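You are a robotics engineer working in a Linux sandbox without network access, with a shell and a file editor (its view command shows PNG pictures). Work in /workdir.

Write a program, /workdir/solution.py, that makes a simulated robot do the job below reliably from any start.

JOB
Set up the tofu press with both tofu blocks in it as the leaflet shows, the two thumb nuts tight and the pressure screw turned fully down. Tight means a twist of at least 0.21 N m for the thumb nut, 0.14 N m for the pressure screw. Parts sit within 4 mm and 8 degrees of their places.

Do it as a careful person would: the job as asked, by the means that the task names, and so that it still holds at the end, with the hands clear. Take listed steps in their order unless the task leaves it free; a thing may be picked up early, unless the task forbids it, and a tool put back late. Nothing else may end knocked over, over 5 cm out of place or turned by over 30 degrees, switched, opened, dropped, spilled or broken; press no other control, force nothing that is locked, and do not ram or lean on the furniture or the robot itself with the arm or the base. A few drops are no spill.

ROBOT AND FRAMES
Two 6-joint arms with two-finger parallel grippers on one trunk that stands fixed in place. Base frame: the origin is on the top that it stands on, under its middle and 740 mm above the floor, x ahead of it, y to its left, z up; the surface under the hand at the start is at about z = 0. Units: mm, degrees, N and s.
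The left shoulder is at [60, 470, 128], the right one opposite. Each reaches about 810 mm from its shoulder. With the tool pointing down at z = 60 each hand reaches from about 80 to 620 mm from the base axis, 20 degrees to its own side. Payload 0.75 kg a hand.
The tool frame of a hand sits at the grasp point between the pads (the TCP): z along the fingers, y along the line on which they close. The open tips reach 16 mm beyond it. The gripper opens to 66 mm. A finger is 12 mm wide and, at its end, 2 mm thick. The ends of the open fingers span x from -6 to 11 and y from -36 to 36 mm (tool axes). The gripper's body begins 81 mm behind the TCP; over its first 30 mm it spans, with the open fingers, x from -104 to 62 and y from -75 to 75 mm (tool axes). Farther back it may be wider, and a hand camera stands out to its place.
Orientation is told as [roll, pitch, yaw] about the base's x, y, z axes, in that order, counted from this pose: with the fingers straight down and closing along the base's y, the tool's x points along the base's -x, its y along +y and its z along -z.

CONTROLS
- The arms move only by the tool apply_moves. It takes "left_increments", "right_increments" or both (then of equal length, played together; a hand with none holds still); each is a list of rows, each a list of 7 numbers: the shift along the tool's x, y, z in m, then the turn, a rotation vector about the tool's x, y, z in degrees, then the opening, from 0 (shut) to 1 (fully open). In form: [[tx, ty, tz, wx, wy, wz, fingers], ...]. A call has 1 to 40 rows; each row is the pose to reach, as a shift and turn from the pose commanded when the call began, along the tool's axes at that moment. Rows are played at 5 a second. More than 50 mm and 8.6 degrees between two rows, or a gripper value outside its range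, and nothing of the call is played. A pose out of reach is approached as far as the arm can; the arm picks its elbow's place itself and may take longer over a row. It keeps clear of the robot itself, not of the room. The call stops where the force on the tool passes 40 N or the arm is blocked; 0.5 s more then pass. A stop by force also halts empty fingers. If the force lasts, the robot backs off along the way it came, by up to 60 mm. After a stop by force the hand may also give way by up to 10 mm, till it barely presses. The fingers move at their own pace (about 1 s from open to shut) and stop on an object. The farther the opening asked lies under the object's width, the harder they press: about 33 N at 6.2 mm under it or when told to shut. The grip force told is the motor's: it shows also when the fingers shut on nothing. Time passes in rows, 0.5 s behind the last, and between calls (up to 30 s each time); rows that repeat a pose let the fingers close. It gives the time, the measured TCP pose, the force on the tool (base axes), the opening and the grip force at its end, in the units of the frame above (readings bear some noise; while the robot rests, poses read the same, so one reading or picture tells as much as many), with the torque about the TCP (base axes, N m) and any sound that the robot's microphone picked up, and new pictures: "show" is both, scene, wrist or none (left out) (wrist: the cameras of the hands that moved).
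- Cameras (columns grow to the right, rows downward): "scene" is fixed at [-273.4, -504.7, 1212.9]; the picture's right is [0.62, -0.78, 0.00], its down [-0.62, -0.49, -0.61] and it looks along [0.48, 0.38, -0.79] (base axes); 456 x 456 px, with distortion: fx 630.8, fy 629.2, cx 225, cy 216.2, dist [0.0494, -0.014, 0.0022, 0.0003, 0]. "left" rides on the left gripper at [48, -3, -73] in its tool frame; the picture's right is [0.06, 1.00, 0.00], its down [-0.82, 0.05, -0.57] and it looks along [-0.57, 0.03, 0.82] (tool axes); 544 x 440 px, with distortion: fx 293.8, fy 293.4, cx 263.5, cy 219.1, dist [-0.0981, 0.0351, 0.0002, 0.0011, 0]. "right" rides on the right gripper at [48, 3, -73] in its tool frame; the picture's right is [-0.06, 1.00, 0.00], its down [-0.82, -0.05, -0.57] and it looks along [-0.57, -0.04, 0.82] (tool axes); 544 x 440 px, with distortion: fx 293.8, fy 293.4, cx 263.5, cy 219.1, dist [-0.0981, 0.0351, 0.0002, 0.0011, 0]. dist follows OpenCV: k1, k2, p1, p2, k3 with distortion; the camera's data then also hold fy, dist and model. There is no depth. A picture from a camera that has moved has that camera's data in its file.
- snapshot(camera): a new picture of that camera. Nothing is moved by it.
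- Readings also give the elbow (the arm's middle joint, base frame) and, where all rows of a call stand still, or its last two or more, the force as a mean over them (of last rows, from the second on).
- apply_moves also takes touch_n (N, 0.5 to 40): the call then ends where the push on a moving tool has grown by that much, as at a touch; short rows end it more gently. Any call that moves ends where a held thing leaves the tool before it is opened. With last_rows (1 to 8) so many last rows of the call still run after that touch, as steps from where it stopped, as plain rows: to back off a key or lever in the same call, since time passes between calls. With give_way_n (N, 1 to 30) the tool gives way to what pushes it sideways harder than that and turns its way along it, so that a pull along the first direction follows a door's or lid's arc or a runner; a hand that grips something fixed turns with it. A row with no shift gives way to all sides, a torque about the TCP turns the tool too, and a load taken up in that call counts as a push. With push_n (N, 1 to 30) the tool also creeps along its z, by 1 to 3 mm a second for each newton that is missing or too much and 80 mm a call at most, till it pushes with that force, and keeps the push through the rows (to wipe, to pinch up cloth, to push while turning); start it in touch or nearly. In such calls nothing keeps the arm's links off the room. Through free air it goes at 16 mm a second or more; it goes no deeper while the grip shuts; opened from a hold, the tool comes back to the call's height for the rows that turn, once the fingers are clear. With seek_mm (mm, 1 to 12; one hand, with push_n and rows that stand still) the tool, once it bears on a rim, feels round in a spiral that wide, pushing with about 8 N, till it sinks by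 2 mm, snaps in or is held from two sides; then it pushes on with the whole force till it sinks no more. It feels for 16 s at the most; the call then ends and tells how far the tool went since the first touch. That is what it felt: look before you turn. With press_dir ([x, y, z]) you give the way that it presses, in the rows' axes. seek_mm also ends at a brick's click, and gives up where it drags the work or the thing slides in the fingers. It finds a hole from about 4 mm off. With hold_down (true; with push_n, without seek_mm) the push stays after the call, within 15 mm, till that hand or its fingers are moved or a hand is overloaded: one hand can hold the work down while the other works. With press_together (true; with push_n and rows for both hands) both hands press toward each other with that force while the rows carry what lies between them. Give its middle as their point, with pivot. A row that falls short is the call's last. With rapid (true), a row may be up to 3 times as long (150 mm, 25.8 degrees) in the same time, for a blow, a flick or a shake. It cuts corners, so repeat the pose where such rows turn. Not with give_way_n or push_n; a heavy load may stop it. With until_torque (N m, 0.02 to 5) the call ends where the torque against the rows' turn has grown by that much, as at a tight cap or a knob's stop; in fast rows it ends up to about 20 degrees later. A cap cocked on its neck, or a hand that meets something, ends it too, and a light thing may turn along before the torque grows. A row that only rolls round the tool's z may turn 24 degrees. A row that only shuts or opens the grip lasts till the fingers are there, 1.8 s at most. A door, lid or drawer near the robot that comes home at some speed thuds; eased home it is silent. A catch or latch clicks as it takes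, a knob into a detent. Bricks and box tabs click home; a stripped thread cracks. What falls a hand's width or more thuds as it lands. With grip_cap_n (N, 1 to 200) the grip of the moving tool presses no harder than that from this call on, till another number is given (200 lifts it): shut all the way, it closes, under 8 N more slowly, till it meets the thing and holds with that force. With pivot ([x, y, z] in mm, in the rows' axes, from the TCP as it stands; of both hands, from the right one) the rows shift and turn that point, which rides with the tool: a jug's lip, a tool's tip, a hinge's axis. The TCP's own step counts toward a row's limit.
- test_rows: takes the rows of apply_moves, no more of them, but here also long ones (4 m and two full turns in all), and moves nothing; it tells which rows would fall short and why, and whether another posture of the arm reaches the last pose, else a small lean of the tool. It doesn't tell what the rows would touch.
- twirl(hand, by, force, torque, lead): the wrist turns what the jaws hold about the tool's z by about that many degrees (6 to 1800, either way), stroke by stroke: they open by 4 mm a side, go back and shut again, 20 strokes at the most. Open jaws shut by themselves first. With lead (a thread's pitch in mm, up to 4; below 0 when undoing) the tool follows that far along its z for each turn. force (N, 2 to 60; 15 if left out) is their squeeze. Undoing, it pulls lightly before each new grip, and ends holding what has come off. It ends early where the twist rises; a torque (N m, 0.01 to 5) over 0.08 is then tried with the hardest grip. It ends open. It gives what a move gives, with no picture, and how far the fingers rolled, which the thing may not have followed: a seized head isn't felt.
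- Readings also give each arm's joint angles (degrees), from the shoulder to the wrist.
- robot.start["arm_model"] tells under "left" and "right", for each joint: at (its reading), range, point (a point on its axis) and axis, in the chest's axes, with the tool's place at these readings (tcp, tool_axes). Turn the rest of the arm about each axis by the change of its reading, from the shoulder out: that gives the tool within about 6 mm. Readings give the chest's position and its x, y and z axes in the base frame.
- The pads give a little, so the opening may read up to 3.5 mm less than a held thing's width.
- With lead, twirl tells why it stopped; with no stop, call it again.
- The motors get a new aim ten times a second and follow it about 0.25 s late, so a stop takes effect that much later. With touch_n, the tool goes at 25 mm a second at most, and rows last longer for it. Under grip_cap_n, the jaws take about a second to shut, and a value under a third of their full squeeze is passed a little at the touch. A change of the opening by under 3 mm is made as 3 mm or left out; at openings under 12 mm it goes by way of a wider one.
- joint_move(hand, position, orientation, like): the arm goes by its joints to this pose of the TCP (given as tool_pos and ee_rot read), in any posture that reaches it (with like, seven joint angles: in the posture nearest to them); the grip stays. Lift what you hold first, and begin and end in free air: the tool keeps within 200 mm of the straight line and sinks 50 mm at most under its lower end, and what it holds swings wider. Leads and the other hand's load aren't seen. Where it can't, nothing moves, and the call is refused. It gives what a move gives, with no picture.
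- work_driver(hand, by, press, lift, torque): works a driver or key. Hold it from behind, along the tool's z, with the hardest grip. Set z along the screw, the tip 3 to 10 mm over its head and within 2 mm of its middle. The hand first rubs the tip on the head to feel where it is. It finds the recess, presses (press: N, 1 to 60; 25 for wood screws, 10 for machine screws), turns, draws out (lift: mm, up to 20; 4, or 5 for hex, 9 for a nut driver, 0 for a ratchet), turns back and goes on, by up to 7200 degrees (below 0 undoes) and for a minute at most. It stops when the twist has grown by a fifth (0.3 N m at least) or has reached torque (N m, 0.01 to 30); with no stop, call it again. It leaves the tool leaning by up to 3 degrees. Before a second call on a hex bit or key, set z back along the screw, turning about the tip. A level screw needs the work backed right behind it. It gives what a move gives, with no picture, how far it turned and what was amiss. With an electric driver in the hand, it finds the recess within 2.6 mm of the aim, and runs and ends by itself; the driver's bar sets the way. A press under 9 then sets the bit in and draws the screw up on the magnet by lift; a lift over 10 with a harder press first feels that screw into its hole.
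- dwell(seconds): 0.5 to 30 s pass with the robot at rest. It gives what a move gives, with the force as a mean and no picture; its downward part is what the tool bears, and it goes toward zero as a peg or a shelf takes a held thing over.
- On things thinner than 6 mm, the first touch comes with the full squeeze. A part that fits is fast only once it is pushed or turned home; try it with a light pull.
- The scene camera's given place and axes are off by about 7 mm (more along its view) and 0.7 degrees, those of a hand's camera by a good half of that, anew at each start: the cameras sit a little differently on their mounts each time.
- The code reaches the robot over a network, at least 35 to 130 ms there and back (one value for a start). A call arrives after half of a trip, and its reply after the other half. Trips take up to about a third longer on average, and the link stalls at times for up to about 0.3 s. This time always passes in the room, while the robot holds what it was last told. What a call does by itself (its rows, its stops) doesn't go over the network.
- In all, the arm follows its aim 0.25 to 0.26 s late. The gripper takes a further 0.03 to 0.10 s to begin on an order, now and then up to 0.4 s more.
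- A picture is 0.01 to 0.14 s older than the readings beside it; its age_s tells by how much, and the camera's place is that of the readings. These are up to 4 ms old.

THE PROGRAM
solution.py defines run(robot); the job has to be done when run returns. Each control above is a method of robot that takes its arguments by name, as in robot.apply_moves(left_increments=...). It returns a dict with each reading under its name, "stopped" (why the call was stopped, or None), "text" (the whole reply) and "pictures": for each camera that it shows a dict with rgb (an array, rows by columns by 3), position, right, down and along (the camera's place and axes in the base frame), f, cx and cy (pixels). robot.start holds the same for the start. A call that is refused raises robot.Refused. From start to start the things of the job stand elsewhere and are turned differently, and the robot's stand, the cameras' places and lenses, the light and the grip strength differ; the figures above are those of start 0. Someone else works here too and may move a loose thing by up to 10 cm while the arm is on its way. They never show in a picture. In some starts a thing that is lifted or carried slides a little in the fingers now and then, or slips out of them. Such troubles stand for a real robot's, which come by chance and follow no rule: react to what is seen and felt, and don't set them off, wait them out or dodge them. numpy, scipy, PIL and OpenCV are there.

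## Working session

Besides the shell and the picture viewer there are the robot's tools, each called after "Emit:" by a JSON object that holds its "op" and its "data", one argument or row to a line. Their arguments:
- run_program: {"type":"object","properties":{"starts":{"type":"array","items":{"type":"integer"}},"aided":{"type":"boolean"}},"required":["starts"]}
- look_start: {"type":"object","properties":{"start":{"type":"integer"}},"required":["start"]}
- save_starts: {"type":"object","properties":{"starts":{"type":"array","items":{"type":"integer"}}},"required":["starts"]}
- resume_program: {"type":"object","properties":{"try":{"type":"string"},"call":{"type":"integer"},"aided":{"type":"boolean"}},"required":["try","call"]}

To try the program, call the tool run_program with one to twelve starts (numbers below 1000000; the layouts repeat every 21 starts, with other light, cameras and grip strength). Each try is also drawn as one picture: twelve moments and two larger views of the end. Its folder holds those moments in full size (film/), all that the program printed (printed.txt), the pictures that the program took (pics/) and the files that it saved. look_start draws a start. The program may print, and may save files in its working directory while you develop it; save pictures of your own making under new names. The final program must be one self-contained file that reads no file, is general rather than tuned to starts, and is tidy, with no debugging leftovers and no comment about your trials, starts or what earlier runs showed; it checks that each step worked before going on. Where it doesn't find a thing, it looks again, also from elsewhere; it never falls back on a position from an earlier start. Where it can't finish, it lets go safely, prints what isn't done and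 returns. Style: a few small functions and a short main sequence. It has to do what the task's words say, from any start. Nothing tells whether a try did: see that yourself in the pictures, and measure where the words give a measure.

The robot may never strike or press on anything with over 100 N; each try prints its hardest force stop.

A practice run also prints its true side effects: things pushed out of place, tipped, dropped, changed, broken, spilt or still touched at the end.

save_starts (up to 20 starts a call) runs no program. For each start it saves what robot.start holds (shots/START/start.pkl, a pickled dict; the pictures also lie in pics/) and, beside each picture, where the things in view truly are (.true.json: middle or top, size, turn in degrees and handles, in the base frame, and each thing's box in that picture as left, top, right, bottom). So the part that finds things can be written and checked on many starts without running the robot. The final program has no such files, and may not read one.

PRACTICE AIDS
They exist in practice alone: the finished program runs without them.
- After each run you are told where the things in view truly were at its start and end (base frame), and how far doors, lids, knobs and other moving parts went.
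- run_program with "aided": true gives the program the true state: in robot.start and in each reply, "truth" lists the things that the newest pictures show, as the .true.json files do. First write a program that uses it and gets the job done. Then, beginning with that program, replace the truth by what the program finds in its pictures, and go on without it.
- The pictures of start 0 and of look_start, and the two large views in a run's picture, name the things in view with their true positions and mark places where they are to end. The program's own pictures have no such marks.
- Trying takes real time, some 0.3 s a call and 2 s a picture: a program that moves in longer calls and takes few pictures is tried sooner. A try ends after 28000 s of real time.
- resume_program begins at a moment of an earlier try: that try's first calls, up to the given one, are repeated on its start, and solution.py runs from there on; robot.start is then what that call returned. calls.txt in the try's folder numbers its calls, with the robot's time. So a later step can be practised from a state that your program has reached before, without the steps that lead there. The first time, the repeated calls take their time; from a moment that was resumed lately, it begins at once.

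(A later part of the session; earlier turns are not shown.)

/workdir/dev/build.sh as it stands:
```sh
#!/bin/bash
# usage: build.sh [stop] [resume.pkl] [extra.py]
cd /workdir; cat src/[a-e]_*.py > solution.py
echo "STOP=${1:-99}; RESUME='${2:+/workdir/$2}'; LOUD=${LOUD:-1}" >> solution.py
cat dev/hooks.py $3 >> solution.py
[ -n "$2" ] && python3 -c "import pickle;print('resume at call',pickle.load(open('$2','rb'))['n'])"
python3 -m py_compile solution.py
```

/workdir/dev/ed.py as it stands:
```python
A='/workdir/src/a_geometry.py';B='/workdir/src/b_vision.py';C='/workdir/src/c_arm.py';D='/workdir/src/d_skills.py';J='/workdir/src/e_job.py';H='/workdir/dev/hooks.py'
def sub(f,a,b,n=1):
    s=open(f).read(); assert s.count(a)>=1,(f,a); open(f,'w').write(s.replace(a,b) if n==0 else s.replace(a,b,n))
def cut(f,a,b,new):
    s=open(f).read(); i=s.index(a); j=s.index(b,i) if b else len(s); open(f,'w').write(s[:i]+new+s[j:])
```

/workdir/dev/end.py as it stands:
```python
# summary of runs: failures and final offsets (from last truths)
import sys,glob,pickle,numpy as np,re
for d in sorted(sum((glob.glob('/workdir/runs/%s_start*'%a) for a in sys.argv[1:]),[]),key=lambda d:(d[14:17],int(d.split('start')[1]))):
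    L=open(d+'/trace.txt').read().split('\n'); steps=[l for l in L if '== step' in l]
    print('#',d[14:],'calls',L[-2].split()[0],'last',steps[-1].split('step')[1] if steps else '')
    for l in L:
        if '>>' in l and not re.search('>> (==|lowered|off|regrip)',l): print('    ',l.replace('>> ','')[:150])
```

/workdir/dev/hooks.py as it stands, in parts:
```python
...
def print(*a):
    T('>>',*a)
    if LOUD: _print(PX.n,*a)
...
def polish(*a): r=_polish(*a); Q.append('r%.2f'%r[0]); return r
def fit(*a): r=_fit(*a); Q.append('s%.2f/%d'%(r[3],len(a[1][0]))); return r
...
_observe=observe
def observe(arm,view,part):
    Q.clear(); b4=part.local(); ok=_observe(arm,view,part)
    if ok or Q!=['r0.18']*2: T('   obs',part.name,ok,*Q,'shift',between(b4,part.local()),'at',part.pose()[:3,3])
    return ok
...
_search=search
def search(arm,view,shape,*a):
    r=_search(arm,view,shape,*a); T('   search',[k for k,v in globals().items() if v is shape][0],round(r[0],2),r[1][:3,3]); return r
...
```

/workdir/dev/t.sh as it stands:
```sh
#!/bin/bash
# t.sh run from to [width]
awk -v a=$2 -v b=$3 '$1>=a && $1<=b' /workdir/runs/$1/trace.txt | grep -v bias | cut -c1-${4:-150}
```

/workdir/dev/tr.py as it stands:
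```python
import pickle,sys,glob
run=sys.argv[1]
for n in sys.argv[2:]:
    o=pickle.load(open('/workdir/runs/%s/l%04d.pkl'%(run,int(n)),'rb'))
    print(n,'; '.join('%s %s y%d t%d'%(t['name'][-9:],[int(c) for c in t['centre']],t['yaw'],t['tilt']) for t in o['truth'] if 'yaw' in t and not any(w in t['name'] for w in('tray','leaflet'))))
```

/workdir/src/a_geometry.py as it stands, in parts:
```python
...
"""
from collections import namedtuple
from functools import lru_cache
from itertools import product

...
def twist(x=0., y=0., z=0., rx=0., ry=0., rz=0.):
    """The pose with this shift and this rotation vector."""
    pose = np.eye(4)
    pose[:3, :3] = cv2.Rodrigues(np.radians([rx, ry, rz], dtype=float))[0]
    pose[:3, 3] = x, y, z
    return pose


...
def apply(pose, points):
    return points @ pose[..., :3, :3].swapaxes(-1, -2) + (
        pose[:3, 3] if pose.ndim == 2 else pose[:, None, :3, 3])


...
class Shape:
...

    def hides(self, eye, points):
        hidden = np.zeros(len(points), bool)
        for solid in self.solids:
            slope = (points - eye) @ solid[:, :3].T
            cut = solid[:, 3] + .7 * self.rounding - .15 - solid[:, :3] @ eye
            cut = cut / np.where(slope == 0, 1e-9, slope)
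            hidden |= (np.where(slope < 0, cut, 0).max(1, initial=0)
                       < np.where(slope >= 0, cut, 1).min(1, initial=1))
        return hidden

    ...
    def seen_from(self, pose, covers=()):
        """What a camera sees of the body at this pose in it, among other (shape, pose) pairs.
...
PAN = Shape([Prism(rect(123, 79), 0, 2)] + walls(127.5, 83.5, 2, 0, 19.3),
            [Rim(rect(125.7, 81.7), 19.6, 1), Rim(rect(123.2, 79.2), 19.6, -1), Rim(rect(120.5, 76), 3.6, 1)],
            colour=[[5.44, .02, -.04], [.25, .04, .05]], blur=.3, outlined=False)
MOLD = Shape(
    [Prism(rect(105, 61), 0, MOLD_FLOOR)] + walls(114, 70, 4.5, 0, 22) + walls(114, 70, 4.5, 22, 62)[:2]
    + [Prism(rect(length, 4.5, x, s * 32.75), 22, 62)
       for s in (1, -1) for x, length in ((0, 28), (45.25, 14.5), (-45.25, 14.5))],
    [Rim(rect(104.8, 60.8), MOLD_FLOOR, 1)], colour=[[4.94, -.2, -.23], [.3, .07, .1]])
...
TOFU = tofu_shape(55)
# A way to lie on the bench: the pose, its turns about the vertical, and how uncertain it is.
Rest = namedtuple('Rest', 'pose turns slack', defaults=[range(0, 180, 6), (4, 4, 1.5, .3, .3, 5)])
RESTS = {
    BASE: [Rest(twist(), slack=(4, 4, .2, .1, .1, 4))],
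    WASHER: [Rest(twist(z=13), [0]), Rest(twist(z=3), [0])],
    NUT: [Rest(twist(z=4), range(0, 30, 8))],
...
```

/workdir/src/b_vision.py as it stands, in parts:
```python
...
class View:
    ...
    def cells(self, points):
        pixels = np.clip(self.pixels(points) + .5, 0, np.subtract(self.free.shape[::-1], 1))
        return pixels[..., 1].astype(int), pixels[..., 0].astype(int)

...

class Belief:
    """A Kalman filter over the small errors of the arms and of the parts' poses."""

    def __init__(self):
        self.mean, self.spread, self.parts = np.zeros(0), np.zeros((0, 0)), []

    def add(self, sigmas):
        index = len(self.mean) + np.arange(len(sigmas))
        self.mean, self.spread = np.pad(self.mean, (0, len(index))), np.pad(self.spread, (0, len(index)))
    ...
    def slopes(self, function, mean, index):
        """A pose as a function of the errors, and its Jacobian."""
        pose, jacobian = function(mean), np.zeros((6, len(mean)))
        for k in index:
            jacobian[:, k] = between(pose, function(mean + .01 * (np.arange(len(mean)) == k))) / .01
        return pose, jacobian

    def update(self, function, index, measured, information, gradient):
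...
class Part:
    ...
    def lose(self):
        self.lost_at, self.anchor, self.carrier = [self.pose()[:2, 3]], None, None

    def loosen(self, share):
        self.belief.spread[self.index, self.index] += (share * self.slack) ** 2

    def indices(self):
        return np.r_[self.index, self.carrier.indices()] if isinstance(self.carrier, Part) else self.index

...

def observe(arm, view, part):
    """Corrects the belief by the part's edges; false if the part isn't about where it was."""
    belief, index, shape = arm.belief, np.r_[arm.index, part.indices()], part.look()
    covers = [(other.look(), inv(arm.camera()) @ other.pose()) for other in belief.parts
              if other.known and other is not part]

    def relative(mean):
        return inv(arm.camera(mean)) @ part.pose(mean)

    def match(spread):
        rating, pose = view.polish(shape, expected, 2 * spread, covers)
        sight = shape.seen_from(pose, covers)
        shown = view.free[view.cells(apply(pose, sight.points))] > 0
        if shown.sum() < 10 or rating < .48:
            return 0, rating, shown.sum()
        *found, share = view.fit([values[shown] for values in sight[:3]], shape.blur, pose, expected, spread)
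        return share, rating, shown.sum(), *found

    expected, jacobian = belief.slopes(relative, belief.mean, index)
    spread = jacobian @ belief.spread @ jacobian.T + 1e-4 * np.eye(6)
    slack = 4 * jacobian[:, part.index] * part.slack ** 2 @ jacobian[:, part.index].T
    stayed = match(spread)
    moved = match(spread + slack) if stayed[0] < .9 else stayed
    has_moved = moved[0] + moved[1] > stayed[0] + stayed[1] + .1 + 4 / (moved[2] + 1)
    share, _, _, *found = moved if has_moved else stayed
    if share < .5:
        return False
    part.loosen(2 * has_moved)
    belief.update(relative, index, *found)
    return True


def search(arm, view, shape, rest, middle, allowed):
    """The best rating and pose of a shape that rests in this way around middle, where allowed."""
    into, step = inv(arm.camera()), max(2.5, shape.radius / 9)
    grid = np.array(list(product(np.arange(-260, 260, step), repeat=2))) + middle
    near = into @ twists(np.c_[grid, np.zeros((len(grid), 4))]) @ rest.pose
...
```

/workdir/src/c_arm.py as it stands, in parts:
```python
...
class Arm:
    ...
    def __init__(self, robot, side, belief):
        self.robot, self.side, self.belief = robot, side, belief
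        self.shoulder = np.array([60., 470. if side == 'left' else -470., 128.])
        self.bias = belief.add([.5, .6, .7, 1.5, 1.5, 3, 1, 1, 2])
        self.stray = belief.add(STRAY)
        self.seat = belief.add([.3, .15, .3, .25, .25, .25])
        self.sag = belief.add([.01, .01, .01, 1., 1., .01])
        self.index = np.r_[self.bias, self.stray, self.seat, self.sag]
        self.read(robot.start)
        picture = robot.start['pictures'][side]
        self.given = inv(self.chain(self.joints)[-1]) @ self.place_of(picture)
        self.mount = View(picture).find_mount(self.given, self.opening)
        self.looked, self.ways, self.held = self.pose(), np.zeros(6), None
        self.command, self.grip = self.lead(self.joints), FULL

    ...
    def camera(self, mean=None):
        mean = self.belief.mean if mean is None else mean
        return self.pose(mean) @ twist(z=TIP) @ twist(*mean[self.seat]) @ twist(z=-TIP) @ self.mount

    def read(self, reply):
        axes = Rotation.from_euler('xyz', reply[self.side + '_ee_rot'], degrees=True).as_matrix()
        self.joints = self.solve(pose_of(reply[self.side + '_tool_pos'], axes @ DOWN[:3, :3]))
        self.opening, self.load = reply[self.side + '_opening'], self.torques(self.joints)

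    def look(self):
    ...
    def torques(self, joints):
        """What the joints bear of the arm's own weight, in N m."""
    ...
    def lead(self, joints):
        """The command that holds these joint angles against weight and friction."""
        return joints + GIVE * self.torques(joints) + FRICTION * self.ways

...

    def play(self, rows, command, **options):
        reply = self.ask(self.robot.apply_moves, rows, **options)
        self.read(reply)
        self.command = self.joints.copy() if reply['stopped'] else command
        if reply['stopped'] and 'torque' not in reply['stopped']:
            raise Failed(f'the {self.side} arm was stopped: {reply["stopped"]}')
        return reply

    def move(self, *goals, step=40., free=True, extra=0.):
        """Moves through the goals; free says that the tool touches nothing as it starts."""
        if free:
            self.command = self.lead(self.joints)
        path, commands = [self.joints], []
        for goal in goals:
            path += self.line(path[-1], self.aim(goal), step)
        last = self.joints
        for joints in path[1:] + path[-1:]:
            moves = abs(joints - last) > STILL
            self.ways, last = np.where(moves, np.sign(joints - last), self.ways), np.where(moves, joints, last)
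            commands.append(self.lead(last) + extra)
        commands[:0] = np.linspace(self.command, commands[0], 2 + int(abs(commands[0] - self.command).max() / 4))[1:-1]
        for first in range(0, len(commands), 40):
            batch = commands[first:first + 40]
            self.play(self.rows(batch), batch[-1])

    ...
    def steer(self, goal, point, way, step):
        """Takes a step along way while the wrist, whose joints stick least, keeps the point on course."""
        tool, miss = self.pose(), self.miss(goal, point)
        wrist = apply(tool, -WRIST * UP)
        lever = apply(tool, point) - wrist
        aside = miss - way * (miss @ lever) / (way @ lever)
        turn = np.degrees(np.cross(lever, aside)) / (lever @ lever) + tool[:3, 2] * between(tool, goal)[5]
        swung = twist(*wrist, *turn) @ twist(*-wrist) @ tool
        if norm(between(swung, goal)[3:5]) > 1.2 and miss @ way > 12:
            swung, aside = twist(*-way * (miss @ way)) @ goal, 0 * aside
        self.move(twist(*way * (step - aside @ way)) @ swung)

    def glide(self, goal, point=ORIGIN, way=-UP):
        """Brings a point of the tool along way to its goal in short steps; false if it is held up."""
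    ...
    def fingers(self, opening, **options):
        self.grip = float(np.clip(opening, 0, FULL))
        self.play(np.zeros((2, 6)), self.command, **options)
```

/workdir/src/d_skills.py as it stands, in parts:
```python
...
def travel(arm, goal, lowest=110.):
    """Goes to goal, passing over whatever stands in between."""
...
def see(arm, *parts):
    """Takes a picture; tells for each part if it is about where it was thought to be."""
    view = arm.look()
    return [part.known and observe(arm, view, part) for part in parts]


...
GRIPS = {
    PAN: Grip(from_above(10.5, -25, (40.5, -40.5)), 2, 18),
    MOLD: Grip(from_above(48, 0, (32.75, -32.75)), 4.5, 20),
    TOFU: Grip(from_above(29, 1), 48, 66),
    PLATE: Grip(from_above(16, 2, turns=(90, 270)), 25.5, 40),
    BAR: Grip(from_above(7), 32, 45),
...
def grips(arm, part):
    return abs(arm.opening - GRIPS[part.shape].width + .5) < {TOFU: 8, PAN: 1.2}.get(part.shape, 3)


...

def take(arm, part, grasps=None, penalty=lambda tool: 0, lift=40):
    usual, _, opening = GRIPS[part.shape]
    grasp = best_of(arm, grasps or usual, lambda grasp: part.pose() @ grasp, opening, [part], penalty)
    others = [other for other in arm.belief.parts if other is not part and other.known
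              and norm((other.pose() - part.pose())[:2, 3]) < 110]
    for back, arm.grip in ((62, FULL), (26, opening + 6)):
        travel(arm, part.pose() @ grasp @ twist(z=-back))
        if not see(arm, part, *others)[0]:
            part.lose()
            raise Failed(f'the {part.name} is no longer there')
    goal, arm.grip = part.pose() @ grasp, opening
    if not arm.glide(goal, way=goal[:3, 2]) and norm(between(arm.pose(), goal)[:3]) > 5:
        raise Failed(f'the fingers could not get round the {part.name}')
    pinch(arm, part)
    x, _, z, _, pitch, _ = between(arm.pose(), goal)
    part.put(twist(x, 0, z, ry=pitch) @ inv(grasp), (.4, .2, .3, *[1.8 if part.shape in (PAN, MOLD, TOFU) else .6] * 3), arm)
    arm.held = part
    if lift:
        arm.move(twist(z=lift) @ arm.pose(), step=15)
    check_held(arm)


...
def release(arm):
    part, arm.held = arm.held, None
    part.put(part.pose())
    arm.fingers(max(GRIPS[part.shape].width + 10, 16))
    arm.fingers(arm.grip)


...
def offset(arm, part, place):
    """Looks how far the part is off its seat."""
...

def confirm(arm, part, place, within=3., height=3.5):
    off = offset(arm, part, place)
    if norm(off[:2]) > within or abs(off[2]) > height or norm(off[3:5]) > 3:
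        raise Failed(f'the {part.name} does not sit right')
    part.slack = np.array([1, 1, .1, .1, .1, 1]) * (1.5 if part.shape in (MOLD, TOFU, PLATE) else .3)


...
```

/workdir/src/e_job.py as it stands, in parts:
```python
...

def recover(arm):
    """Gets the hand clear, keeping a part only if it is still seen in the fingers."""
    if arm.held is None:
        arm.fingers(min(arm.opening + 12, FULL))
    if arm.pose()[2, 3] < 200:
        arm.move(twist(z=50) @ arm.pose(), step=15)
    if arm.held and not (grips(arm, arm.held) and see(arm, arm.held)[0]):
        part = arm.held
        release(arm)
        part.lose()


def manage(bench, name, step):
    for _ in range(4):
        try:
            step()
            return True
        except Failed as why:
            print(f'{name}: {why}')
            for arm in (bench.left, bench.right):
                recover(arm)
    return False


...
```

View /workdir/dev/m1.png

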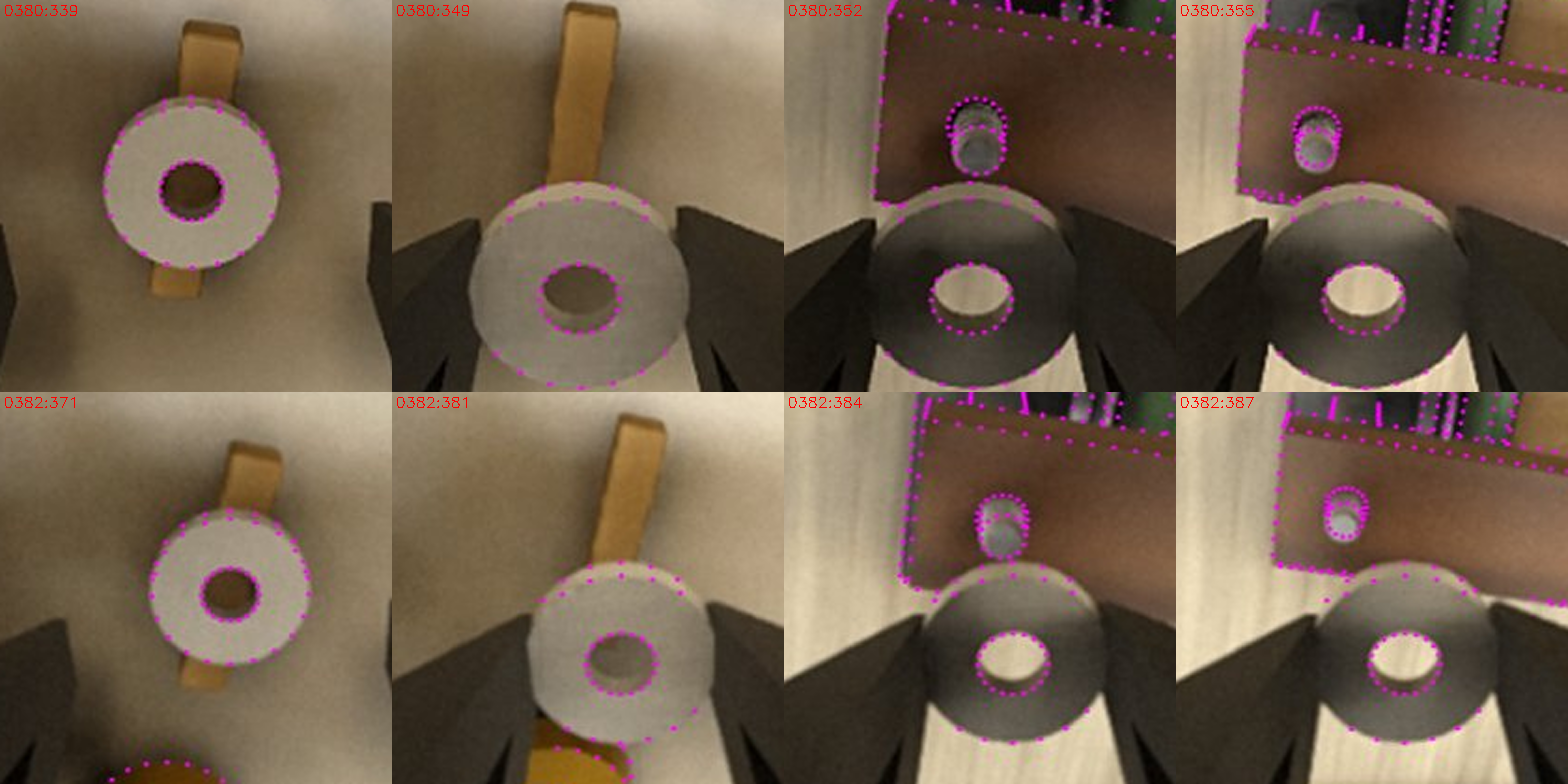

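```bash
cd /workdir; dev/t.sh 038_start2 86 122 165 | grep -v 'obs [^m]' | cut -c1-140; python3 dev/tr.py 038_start2 89 | grep -o 'tofu mold[^;]*';  ls runs/038_start2 | grep '^l01[01]' | tr '\n' ' '; grep -E '^(109|110|111|112) ' runs/038_start2/calls.txt
```

```text
86 apply l [328.1 265.4 130.4] F [ 3.5 -2.7  0.2] M 0.1 op 66.0 0.2 
87    obs mold True r0.83 s0.87/400 r0.82 s0.87/402 shift [-0.1  0.3 -0.   0.1  0.1 -0.1] at [359.7 272.8   4.4]
88 apply l [327.4 267.3  92. ] F [-0.4 -1.8  2.7] M 0.09 op 26.0 0.0 
89    obs mold False r0.26 r0.44 shift [-0. -0.  0.  0. -0.  0.] at [359.7 272.8   4.3]
89 >> mold: the mold is no longer there
90 apply l [327.1 267.8  91.4] F [ 1.  -0.9  2.6] M 0.06 op 38.0 0.1 
91 apply l [327.  267.6 141.5] F [-0.2 -0.1 -3.6] M -0.02 op 38.0 0.1 
92 apply r [ 259.  -425.2  261.6] F [0.1 0.2 0.1] M -0.05 op 66.0 0.1 
93 apply l [321.8 296.5 259.8] F [ 0.1 -1.  -3.3] M -0.11 op 38.0 0.0 
94    search MOLD 0.83 [325.6 318.9   4.6]
94    obs mold True r0.84 s0.89/435 r0.83 s0.89/435 shift [-0.  -0.5 -1.   0.2  0.   0.3] at [326.2 318.9   3.6]
95 test every row is in reach
96 apply l [295.1 311.5 127.4] F [ 0.2 -1.1  2. ] M 0.08 op 66.0 0.1 
97    obs mold True r0.80 s0.88/400 r0.81 s0.91/401 shift [-0.1  0.1  0.3  0.   0.1 -0.1] at [326.1 318.8   3.9]
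98 apply l [293.8 312.9  91.8] F [ 0.7 -0.3  3.1] M 0.08 op 26.0 0.1 
99    obs mold True r0.83 s0.91/341 shift [-0.  -0.   0.2  0.  -0.1  0. ] at [326.1 318.8   4. ]
100 apply l [295.1 312.   87.4] F [ 1.3 -0.2  1.4] M -0.07 op 20.0 0.1 
101 apply l [293.5 310.9  82.8] F [ 0.1 -1.2  2.5] M 0.03 op 20.0 0.0 
102 apply l [293.1 313.2  77.7] F [-0.7  1.5  0.4] M -0.06 op 20.0 0.1 
103 apply l [293.5 311.   74.1] F [ 2.5 -1.1  0.8] M 0.07 op 20.0 0.1 
104 apply l [293.8 310.8  71.9] F [1.3 0.6 2. ] M -0.09 op 20.0 0.1 
105 apply l [293.9 312.6  67.5] F [1.2 0.5 1.9] M -0.08 op 20.0 0.1 
105    glide True [-0.4 -0.9  0.1] [-0.1 -0.1 -0. ]
106 apply l [293.7 312.5  66.9] F [1.4 0.  3.5] M -0.07 op 4.2 21.9 {'grip_cap_n': 200}
107 apply l [293.7 312.5  66.9] F [ 1.1 -0.4  3.5] M -0.07 op 4.2 21.7 {'grip_cap_n': 200}
108 apply l [291.5 312.9 107.6] F [ 0.   1.1 -5.2] M -0.08 op 4.2 22.7 
109    obs mold True r0.77 s0.85/261 r0.73 s0.86/267 shift [ 0.3  0.   0.2  0.  -0.3 -0. ] at [323.4 319.2  44.8]
110 test every row is in reach
111 apply l [282.1 227.2 116.1] F [ 0.3 -0.1 -0.4] M -0.01 op 0.0 17.4  stopped in row 9 (left hand): the held thing left the tool; the comm
111 >> mold: the left arm was stopped: stopped in row 9 (left hand): the held thing left the tool; the commanded pose is now the measured on
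112 apply l [280.2 228.5 166.3] F [-0.2  1.1 -2.8] M -0.03 op 0.0 17.3 
113 apply l [280.4 228.8 166.8] F [-0.3 -0.6 -4. ] M -0.04 op 16.0 0.0 
114 apply l [280.6 228.7 167.1] F [ 0.8 -0.3 -3.1] M -0.03 op 16.0 0.1 
115 apply r [ 258.9 -425.3  261.6] F [0.2 0.  0.8] M -0.03 op 66.0 0.0 
116 apply l [275.8 274.8 258. ] F [-0.7 -0.4 -2.7] M -0.08 op 16.0 0.0 
117    search MOLD 0.84 [283.9 264.9   6.7]
117    obs mold True r0.84 s0.90/435 r0.83 s0.89/436 shift [-0.9 -0.  -2.6  0.2  0.3  0.2] at [284.3 264.1   4.1]
118 test every row is in reach
119 apply l [254.6 251.9 127.5] F [0.2 0.1 2.7] M 0.11 op 66.0 0.1 
120    obs mold True r0.85 s0.88/400 r0.85 s0.88/400 shift [-0.   0.1  0.2  0.2  0.   0. ] at [284.2 264.    4.3]
121 apply l [253.  252.   92.7] F [ 0.1 -0.3  2.7] M 0.05 op 26.0 0.0 
122    obs mold True r0.84 s0.93/342 shift [-0.1  0.1  0.2  0.1 -0.   0. ] at [284.2 263.9   4.5]
tofu mold [327, 320, 35] y103 t0
l0109.pkl l0117.pkl 109 163.9 s snapshot
110 164.3 s test_rows
111 167.1 s apply_moves
112 168.9 s apply_moves
```

```bash
cd /workdir; python3 - <<'E'
exec(open('dev/ed.py').read())
# shaded fallback
sub(A,"from collections import namedtuple\n","from collections import namedtuple\nfrom copy import copy\n")
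sub(A,"    def hides(self","""    def in_shade(self):
        \"\"\"The same body with nothing assumed about its colour and brightness.\"\"\"
        twin = copy(self)
        twin.shades, twin.shines, twin.spots = 0 * self.shades, 0 * self.shines, self.spots[:0]
        return twin

    def hides(self""")
cut(B,"def observe(","def search(",'''def observe(arm, view, part):
    """Corrects the belief by the part's edges; false if the part isn't about where it was."""
    belief, index = arm.belief, np.r_[arm.index, part.indices()]
    covers = [(other.look(), inv(arm.camera()) @ other.pose()) for other in belief.parts
              if other.known and other is not part]

    def relative(mean):
        return inv(arm.camera(mean)) @ part.pose(mean)

    def match(shape, spread):
        rating, pose = view.polish(shape, expected, 2 * spread, covers)
        sight = shape.seen_from(pose, covers)
        shown = view.free[view.cells(apply(pose, sight.points))] > 0
        if shown.sum() < 10 or rating < .48:
            return Match(0, rating, shown.sum(), None)
        *fit, share = view.fit([values[shown] for values in sight[:3]], shape.blur, pose, expected, spread)
        return Match(share, rating, shown.sum(), fit)

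    expected, jacobian = belief.slopes(relative, belief.mean, index)
    spread = jacobian @ belief.spread @ jacobian.T + 1e-4 * np.eye(6)
    slack = 4 * jacobian[:, part.index] * part.slack ** 2 @ jacobian[:, part.index].T
    best = match(part.look(), spread)
    if best.share < .75:
        shaded = match(part.look().in_shade(), spread)
        best = shaded if shaded.share > max(best.share + .1, .65) else best
    if best.share < .9:
        moved = match(part.look(), spread + slack)
        if moved.share > .6 and moved.share + moved.rating > best.share + best.rating + .1 + 4 / moved.points:
            best = moved
            part.loosen(2)
    if best.share > .5:
        belief.update(relative, index, *best.fit)
    return best.share > .5


''')
sub(B,"class Belief:","Match = namedtuple('Match', 'share rating points fit')\n\n\nclass Belief:")
sub(B,"(4, 4, 1.5, .3, .3, 5)\n\n\nMatch","(4, 4, 1.5, .3, .3, 5)\nMatch")
# arm
sub(C,"        self.opening, self.load = reply[self.side + '_opening'], self.torques(self.joints)\n","""        self.opening, self.squeeze = reply[self.side + '_opening'], reply[self.side + '_grasp_force']
        self.load = self.torques(self.joints)
""")
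sub(C,"def play(self, rows, command, **options):","def play(self, rows, command, harmless='torque', **options):")
sub(C,"and 'torque' not in reply['stopped']","and harmless not in reply['stopped']")
sub(C,"self.play(np.zeros((2, 6)), self.command, **options)","self.play(np.zeros((2, 6)), self.command, 'left the tool', **options)")
sub(C,"""            self.command = self.lead(self.joints)
        path""","""            self.command, self.ways = self.lead(self.joints), np.zeros(6)
        path""")
sub(C,"self.move(twist(*way * (step - aside @ way)) @ swung)","self.move(twist(*way * (step - aside @ way)) @ swung if step else swung)")
sub(C,"self.looked, self.ways, self.held = self.pose(), np.zeros(6), None","self.looked, self.ways, self.held, self.took_at = self.pose(), np.zeros(6), None, None")
# skills
sub(D,"    return abs(arm.opening - GRIPS[part.shape].width + .5) < {TOFU: 8, PAN: 1.2}.get(part.shape, 3)","    return (abs(arm.opening - GRIPS[part.shape].width + .5) < {TOFU: 8, PAN: 1.2}.get(part.shape, 3)\n            and arm.squeeze > 1.2)")
sub(D,"    arm.held = part\n    if lift:\n        arm.move(twist(z=lift) @ arm.pose(), step=15)\n","    arm.held, arm.took_at = part, arm.pose()\n    arm.move(twist(z=40) @ arm.pose(), step=15)\n")
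sub(D,"penalty=lambda tool: 0, lift=40):","penalty=lambda tool: 0):")
sub(D,"def confirm(arm, part, place, within=3., height=3.5):\n    off = offset(arm, part, place)\n","def confirm(arm, part, place, height=3.5):\n    off, within = offset(arm, part, place), {TOFU: 6, MOLD: 2.2}.get(part.shape, 3)\n")
cut(J,"def recover(","def manage(",'''def put_back(arm):
    """Sets the held part down where it was taken, to be looked for anew."""
    part = arm.held
    if arm.opening > .8 and arm.squeeze > 1.2:
        travel(arm, twist(z=30) @ arm.took_at)
        arm.glide(arm.took_at)
    release(arm)
    part.lose()
    arm.move(twist(z=50) @ arm.pose(), step=15, free=False)


def recover(arm):
    """Gets the hand clear, keeping a part only if it is still seen in the fingers."""
    if arm.held is None:
        arm.fingers(arm.opening + 12)
    if arm.pose()[2, 3] < 220:
        arm.move(twist(z=50) @ arm.pose(), step=15)
    if arm.held and not (grips(arm, arm.held) and see(arm, arm.held)[0]):
        put_back(arm)


''')
E
cat > dev/gl.py <<'E'
# glide statistics
import sys,glob,re,numpy as np
for a in sys.argv[1:]:
    M=[];F=[]
    for f in glob.glob('/workdir/runs/%s_start*/trace.txt'%a):
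        for l in open(f):
            m=re.search(r'glide True \[([^\]]*)\]',l)
            if m: M.append([float(x) for x in m.group(1).split()])
    M=np.array(M); d=np.hypot(M[:,0],M[:,1]); print(a,len(M),'rms',np.sqrt((M**2).mean(0)).round(2),'lat pct',np.percentile(d,[50,75,90,97]).round(2))
E
python3 dev/gl.py 037 038; LOUD=0 dev/build.sh
```

```text
037 49 rms [0.53 0.85 1.17] lat pct [0.71 1.17 1.43 1.69]
038 76 rms [0.54 0.56 1.02] lat pct [0.57 0.86 1.16 1.58]
```

Emit:
{"op": "run_program", "data": {
  "starts": [0,3],
  "aided": true
}}

```text
start 0: the program ran to its end; ended at 386 s after 274 calls; force stops 0; side effects: tp tofu0 broken; picture: runs/039_start0/film.png
truly, at the start (base frame, mm): tofu press base middle [290.0, 47.0, 71.0], turned -14.0 degrees; drip pan middle [257.0, 359.0, 14.0], turned 81.0 degrees; tofu mold middle [366.0, 327.0, 35.0], turned -90.0 degrees; tofu block middle [461.0, 372.0, 24.0], turned -90.0 degrees; tofu block middle [471.0, 295.0, 24.0], turned -139.0 degrees; pressing plate middle [263.0, -250.0, 19.0], turned -90.0 degrees; cross bar middle [333.0, -250.0, 12.0], turned -90.0 degrees; nylon washer middle [431.0, -180.0, 15.0], turned -90.0 degrees; nylon washer middle [431.0, -240.0, 15.0], turned -90.0 degrees; thumb nut middle [497.0, -170.0, 12.0], turned 57.0 degrees; thumb nut middle [385.0, -218.0, 12.0], turned 11.0 degrees; pressure screw middle [513.0, -337.0, 24.0], turned 29.0 degrees; blue prep tray middle [358.0, 317.0, 6.0], turned -90.0 degrees; beige prep tray middle [366.0, -250.0, 15.0], turned -90.0 degrees; tofu press leaflet middle [641.0, -15.0, 133.0], turned -91.0 degrees; napkin middle [322.0, 564.0, 17.0], its own corners [[263.0, 627.0, 1.0], [244.0, 487.0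, 1.0], [401.0, 498.0, 1.0], [384.0, 644.0, 1.0]], 25% lying open
truly, at the end (base frame, mm): tofu press base middle [240.0, -8.0, 71.0], turned -1.0 degrees; drip pan middle [240.0, -9.0, 32.0], turned -1.0 degrees; tofu mold middle [240.0, -9.0, 57.0], turned -1.0 degrees; tofu block middle [459.0, 373.0, 24.0], turned -89.0 degrees; tofu block middle [213.0, -9.0, 54.0], turned -1.0 degrees; pressing plate middle [263.0, -250.0, 19.0], turned -90.0 degrees; cross bar middle [333.0, -250.0, 12.0], turned -90.0 degrees; nylon washer middle [431.0, -180.0, 15.0], turned -90.0 degrees; nylon washer middle [431.0, -240.0, 15.0], turned -90.0 degrees; thumb nut middle [497.0, -170.0, 12.0], turned 57.0 degrees; thumb nut middle [385.0, -218.0, 12.0], turned 11.0 degrees; pressure screw middle [513.0, -337.0, 24.0], turned 29.0 degrees; beige prep tray middle [366.0, -250.0, 15.0], turned -90.0 degrees; blue prep tray middle [358.0, 317.0, 6.0], turned -90.0 degrees; tofu press leaflet middle [641.0, -15.0, 133.0], turned -91.0 degrees

start 3: the program ran to its end; ended at 1199 s after 806 calls; force stops 0; side effects: tp tofu1 broken; picture: runs/039_start3/film.png
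truly, at the start (base frame, mm): tofu press base middle [328.0, 19.0, 71.0], turned 115.0 degrees; drip pan middle [268.0, 310.0, 14.0], turned 89.0 degrees; tofu mold middle [374.0, 310.0, 35.0], turned -90.0 degrees; tofu block middle [469.0, 355.0, 24.0], turned -90.0 degrees; tofu block middle [438.0, 216.0, 24.0], turned -90.0 degrees; pressing plate middle [257.0, -286.0, 19.0], turned -93.0 degrees; cross bar middle [327.0, -290.0, 12.0], turned -93.0 degrees; nylon washer middle [429.0, -225.0, 15.0], turned -93.0 degrees; nylon washer middle [426.0, -285.0, 15.0], turned -93.0 degrees; thumb nut middle [497.0, -213.0, 12.0], turned 131.0 degrees; thumb nut middle [483.0, -382.0, 12.0], turned -6.0 degrees; pressure screw middle [517.0, -275.0, 20.0], turned -176.0 degrees; blue prep tray middle [366.0, 300.0, 6.0], turned -90.0 degrees; beige prep tray middle [360.0, -292.0, 15.0], turned -93.0 degrees; tofu press leaflet middle [648.0, -24.0, 133.0], turned -90.0 degrees
truly, at the end (base frame, mm): tofu press base middle [243.0, -23.0, 71.0], turned 169.0 degrees; drip pan middle [243.0, -23.0, 32.0], turned 169.0 degrees; tofu mold middle [242.0, -22.0, 57.0], turned -11.0 degrees; tofu block middle [217.0, -18.0, 54.0], turned -11.0 degrees; tofu block middle [269.0, -27.0, 54.0], turned 169.0 degrees; pressing plate middle [241.0, -23.0, 89.0], turned -11.0 degrees; cross bar middle [243.0, -23.0, 120.0], turned 169.0 degrees; nylon washer middle [154.0, -5.0, 130.0], turned -50.0 degrees; nylon washer middle [333.0, -40.0, 130.0], turned -16.0 degrees; thumb nut middle [334.0, -40.0, 140.0], turned 151.0 degrees; thumb nut middle [153.0, -5.0, 140.0], turned -5.0 degrees; pressure screw middle [243.0, -23.0, 133.0], turned -71.0 degrees; napkin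 middle [322.0, 514.0, 17.0], its own corners [[263.0, 577.0, 1.0], [244.0, 437.0, 1.0], [401.0, 448.0, 1.0], [384.0, 594.0, 1.0]], 25% lying open; blue prep tray middle [366.0, 300.0, 6.0], turned -90.0 degrees; beige prep tray middle [360.0, -292.0, 15.0], turned -93.0 degrees; tofu press leaflet middle [648.0, -24.0, 133.0], turned -90.0 degrees
```

```bash
cd /workdir; r=$(ls runs | tail -1 | cut -c1-3); python3 dev/end.py $r; python3 dev/gl.py $r
```

```text
# 039_start0 calls 274 last  4 second tofu block
     188 second tofu block: the left arm was stopped: stopped in row 8 (left hand): the held thing left the tool; the commanded pose is now the measured on
     212 second tofu block: the left arm was stopped: stopped in row 2 (left hand): the held thing left the tool; the commanded pose is now the measured on
     264 second tofu block: the tofu block does not sit right
     271 second tofu block: the tofu block is no longer there
# 039_start3 calls 806 last  12 pressure screw
     187 second tofu block: the fingers shut to 44 mm on the tofu block
     206 second tofu block: the fingers shut to 45 mm on the tofu block
039 84 rms [0.57 0.57 1.09] lat pct [0.54 0.81 1.33 1.76]
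```

```bash
cd /workdir; wc -l src/*.py; cat src/a_geometry.py
```

```text
  215 src/a_geometry.py
  289 src/b_vision.py
  209 src/c_arm.py
  337 src/d_skills.py
  173 src/e_job.py
 1223 total
"""Sets up the tofu press: pan, mold, tofu, plate, bar, washers, nuts, screw.

The wrist cameras match the edges of known shapes; one Kalman filter holds the
poses of the parts together with the errors of the arms. Units: mm, degrees, N.
"""
from collections import namedtuple
from copy import copy
from functools import lru_cache
from itertools import product

import cv2
import numpy as np
from numpy.linalg import inv, norm
from scipy.spatial.transform import Rotation

RANDOM = np.random.default_rng(1)
ORIGIN, UP = np.zeros(3), np.array([0, 0, 1.])


# ---------------------------------------------------------------- geometry

def twist(x=0., y=0., z=0., rx=0., ry=0., rz=0.):
    """The pose with this shift and this rotation vector."""
    pose = np.eye(4)
    pose[:3, :3] = cv2.Rodrigues(np.radians([rx, ry, rz], dtype=float))[0]
    pose[:3, 3] = x, y, z
    return pose


def twists(vectors):
    poses = np.tile(np.eye(4), (len(vectors), 1, 1))
    poses[:, :3, :3] = Rotation.from_rotvec(vectors[:, 3:], degrees=True).as_matrix()
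    poses[:, :3, 3] = vectors[:, :3]
    return poses


def between(a, b):
    """Shift and rotation vector that lead from pose a to pose b, in a's axes."""
    step = inv(a) @ b
    return np.r_[step[:3, 3], Rotation.from_matrix(step[:3, :3]).as_rotvec(degrees=True)]


def apply(pose, points):
    return points @ pose[..., :3, :3].swapaxes(-1, -2) + (
        pose[:3, 3] if pose.ndim == 2 else pose[:, None, :3, 3])


def unit(vectors):
    return vectors / np.maximum(norm(vectors, axis=-1, keepdims=True), 1e-9)


def heading(vector):
    return np.degrees(np.arctan2(vector[1], vector[0]))


def tilt(pose):
    return np.degrees(np.arccos(min(pose[2, 2], 1.)))


def rect(length, width, x=0., y=0.):
    return np.array([[-1, -1], [1, -1], [1, 1], [-1, 1]]) * [length / 2, width / 2] + [x, y]


def ring(diameter, x=0., corners=20):
    angles = np.arange(corners) * 2 * np.pi / corners
    return np.c_[np.cos(angles), np.sin(angles)] * diameter / 2 + [x, 0]


Prism = namedtuple('Prism', 'outline low high shine', defaults=[0])
Rim = namedtuple('Rim', 'outline height shine', defaults=[0])
Sight = namedtuple('Sight', 'points tangents doubts spots colour')


def walls(length, width, thick, low, high):
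    ends = [rect(thick, width, x=s * (length - thick) / 2) for s in (1, -1)]
    sides = [rect(length - 2 * thick, thick, y=s * (width - thick) / 2) for s in (1, -1)]
    return [Prism(outline, low, high) for outline in ends + sides]


def sides_of(outline):
    """Start, end and outward normal of each side of an outline."""
    ahead = np.roll(outline, -1, 0)
    return outline, ahead, unit(np.cross(np.c_[ahead - outline, np.zeros(len(outline))], UP))


class Shape:
    """A body of upright prisms with rims drawn on it.

    Shine is 1 for what looks brighter than its surroundings and -1 for what looks darker.
    Rounding grows the prisms by that radius; blur is how far the seen edges stray.
    """

    def __init__(self, prisms, rims=(), colour=None, rounding=0., blur=.12, outlined=True):
        edges, self.solids = [], []
        for outline, low, high, shine in prisms:
            _, ahead, sides = sides_of(outline)
            self.solids.append(np.r_[np.c_[sides, (sides[:, :2] * outline).sum(1)],
                                     [[0, 0, 1, high], [0, 0, -1, -low]]])
            for a, b, side, last in zip(outline, ahead, sides, np.roll(sides, 1, 0)):
                edges += [([*a, high], [*b, high], side, UP, side, shine),
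                          ([*a, low], [*b, low], side, -UP, -UP, min(shine, 0)),
                          ([*a, low], [*a, high], side, last, 0 * UP, min(shine, 0))]
        plain = len(edges)
        edges += [([*a, height], [*b, height], UP, UP, shine * side, 0)
                  for outline, height, shine in rims for a, b, side in zip(*sides_of(outline))]
        starts, ends, first, second, shades, shines = map(np.array, zip(*edges))
        counts = np.ceil(norm(ends - starts, axis=1) / 4).astype(int)
        edge = np.repeat(np.arange(len(edges)), counts)
        along = np.concatenate([(np.arange(n) + .5) / n for n in counts])
        points = starts[edge] + (ends - starts)[edge] * along[:, None]
        touched = sum((points @ s[:, :3].T - s[:, 3]).max(1) < .05 for s in self.solids)
        keep = (touched < 2) & outlined | (edge >= plain)
        self.points, edge = points[keep], edge[keep]
        self.tangents, self.faces = unit(ends - starts)[edge], (first[edge], second[edge])
        self.shades, self.shines = shades[edge], shines[edge]
        self.creased = ((first * second).sum(1)[edge] < .6) & (not rounding) | (edge >= plain)
        self.radius = norm(self.points[:, :2], axis=1).max()
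        outline, _, high, _ = prisms[0]
        spots = np.r_[outline, (outline + np.roll(outline, 1, 0)) / 2][::len(outline) // 4]
        self.spots = np.c_[np.r_[.55 * spots, .8 * spots], np.full(2 * len(spots), high)]
        self.colour, self.rounding, self.blur = colour, rounding, blur

    def in_shade(self):
        """The same body with nothing assumed about its colour and brightness."""
        twin = copy(self)
        twin.shades, twin.shines, twin.spots = 0 * self.shades, 0 * self.shines, self.spots[:0]
        return twin

    def hides(self, eye, points):
        hidden = np.zeros(len(points), bool)
        for solid in self.solids:
            slope = (points - eye) @ solid[:, :3].T
            cut = solid[:, 3] + .7 * self.rounding - .15 - solid[:, :3] @ eye
            cut = cut / np.where(slope == 0, 1e-9, slope)
            hidden |= (np.where(slope < 0, cut, 0).max(1, initial=0)
                       < np.where(slope >= 0, cut, 1).min(1, initial=1))
        return hidden

    def distance(self, points):
        return min((points @ s[:, :3].T - s[:, 3]).max(1).min() for s in self.solids) - self.rounding

    def seen_from(self, pose, covers=()):
        """What a camera sees of the body at this pose in it, among other (shape, pose) pairs.

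        The tangents run so that the brighter side is the same for all; doubt 1 means either side.
        """
        eye, spots = inv(pose)[:3, 3], self.spots
        a, b = (((eye - self.points) * face).sum(1) > 0 for face in self.faces)
        across = unit(np.cross(self.points - eye, self.tangents))
        outward = np.sign((across * sum(self.faces)).sum(1))
        darker = np.where(a == b, (across * self.shades).sum(1), outward * self.shines)
        points = self.points + self.rounding * outward[:, None] * across
        index = np.flatnonzero((a != b) | (a & b & self.creased))
        index = index[~self.hides(eye, points[index])]
        for shape, where in covers:
            eye, into = inv(where)[:3, 3], inv(where) @ pose
            index = index[~shape.hides(eye, apply(into, points[index]))]
            spots = spots[~shape.hides(eye, apply(into, spots))]
        tangents = self.tangents * np.where(darker < 0, -1, 1)[:, None]
        return Sight(points[index], tangents[index], np.where(darker, .15, 1)[index], spots, self.colour)


# ---------------------------------------------------------------- the parts

POST, SHOULDER, STUD_TOP, BED = 92., 112.5, 141., 21.6
PAN_FLOOR, MOLD_FLOOR = 4.4, 8.

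# A colour is the mean and the spread of log green, log red/green and log blue/green.
BASE = Shape(
    [Prism(rect(230, 130), 3, BED, -1)]
    + [prism for s in (1, -1) for prism in (
        Prism(ring(15, s * POST), BED, SHOULDER), Prism(ring(8, s * POST, 14), SHOULDER, STUD_TOP - 1.3),
        Prism(rect(69, 4.7, y=s * 45.6), BED, BED + 9, 1),
        Prism(rect(4.7, 43, x=s * 67.6), BED, BED + 9, 1))],
    colour=[[4.84, .01, -.03], [.2, .05, .06]])
PAN = Shape([Prism(rect(123, 79), 0, 2)] + walls(127.5, 83.5, 2, 0, 19.3),
            [Rim(rect(125.7, 81.7), 19.6, 1), Rim(rect(123.2, 79.2), 19.6, -1), Rim(rect(120.5, 76), 3.6, 1)],
            colour=[[5.44, .02, -.04], [.25, .04, .05]], blur=.3, outlined=False)
MOLD = Shape(
    [Prism(rect(105, 61), 0, MOLD_FLOOR)] + walls(114, 70, 4.5, 0, 22) + walls(114, 70, 4.5, 22, 62)[:2]
    + [Prism(rect(length, 4.5, x, s * 32.75), 22, 62)
       for s in (1, -1) for x, length in ((0, 28), (45.25, 14.5), (-45.25, 14.5))],
    [Rim(rect(104.8, 60.8), MOLD_FLOOR, 1)], colour=[[4.94, -.2, -.23], [.3, .07, .1]])
PLATE = Shape([Prism(rect(101, 57.5), .3, 9.6), Prism(ring(25.1), 9.6, 29.6)],
              colour=[[5.22, .17, -.31], [.25, .04, .07]], blur=.25)
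BAR = Shape([Prism(rect(216.2, 32), 0, 16.2)],
            [Rim(ring(9.6, POST), 16.2, -1), Rim(ring(9.6, -POST), 16.2, -1), Rim(ring(20.2), 16.4),
             Rim(ring(13.2), 16.4, -1)], colour=[[4.76, .23, -.28], [.25, .08, .13]])
WASHER = Shape([Prism(ring(24), 0, 4, 1)], [Rim(ring(8.8), 4, -1)],
               colour=[[5.4, .03, -.07], [.25, .04, .06]])
NUT = Shape([Prism(ring(30.3, corners=12), 5, 16), Prism(ring(15), 0, 5)], [Rim(ring(8.8), 16)],
            colour=[[5., .21, -.9], [.35, .11, .35]])
SCREW = Shape([Prism(ring(38.4), -7.5, 7.5, -1), Prism(ring(17.3), -15, -7.5, -1), Prism(ring(10.3), -49.5, -15)],
              colour=[[4.03, .09, -.16], [.35, .09, .11]], blur=.7)
HOLDER = Shape([Prism(rect(44.4, 44.4), 0, 26)], [Rim(ring(14.9), 26, -1)],
               colour=[[4.9, .26, -.58], [.3, .07, .13]], blur=.25)


@lru_cache(None)
def tofu_shape(width):
    return Shape([Prism(rect(43.7, width - 5.3), 2.5, 37.7, 1)],
                 colour=[[5.5, .03, -.1], [.2, .04, .06]], rounding=2.5, blur=.3)


TOFU = tofu_shape(55)

# A way to lie on the bench: the pose, its turns about the vertical, and how uncertain it is.
Rest = namedtuple('Rest', 'pose turns slack', defaults=[range(0, 180, 6), (4, 4, 1.5, .3, .3, 5)])
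RESTS = {
    BASE: [Rest(twist(), slack=(4, 4, .2, .1, .1, 4))],
    WASHER: [Rest(twist(z=13), [0]), Rest(twist(z=3), [0])],
    NUT: [Rest(twist(z=4), range(0, 30, 8))],
    SCREW: [Rest(twist(z=23, ry=82), range(0, 360, 12), (3, 3, 2.5, 7, 7, 7)),
            Rest(twist(z=54), [0], (4, 4, 2.5, 1, 1, 1))]}
```

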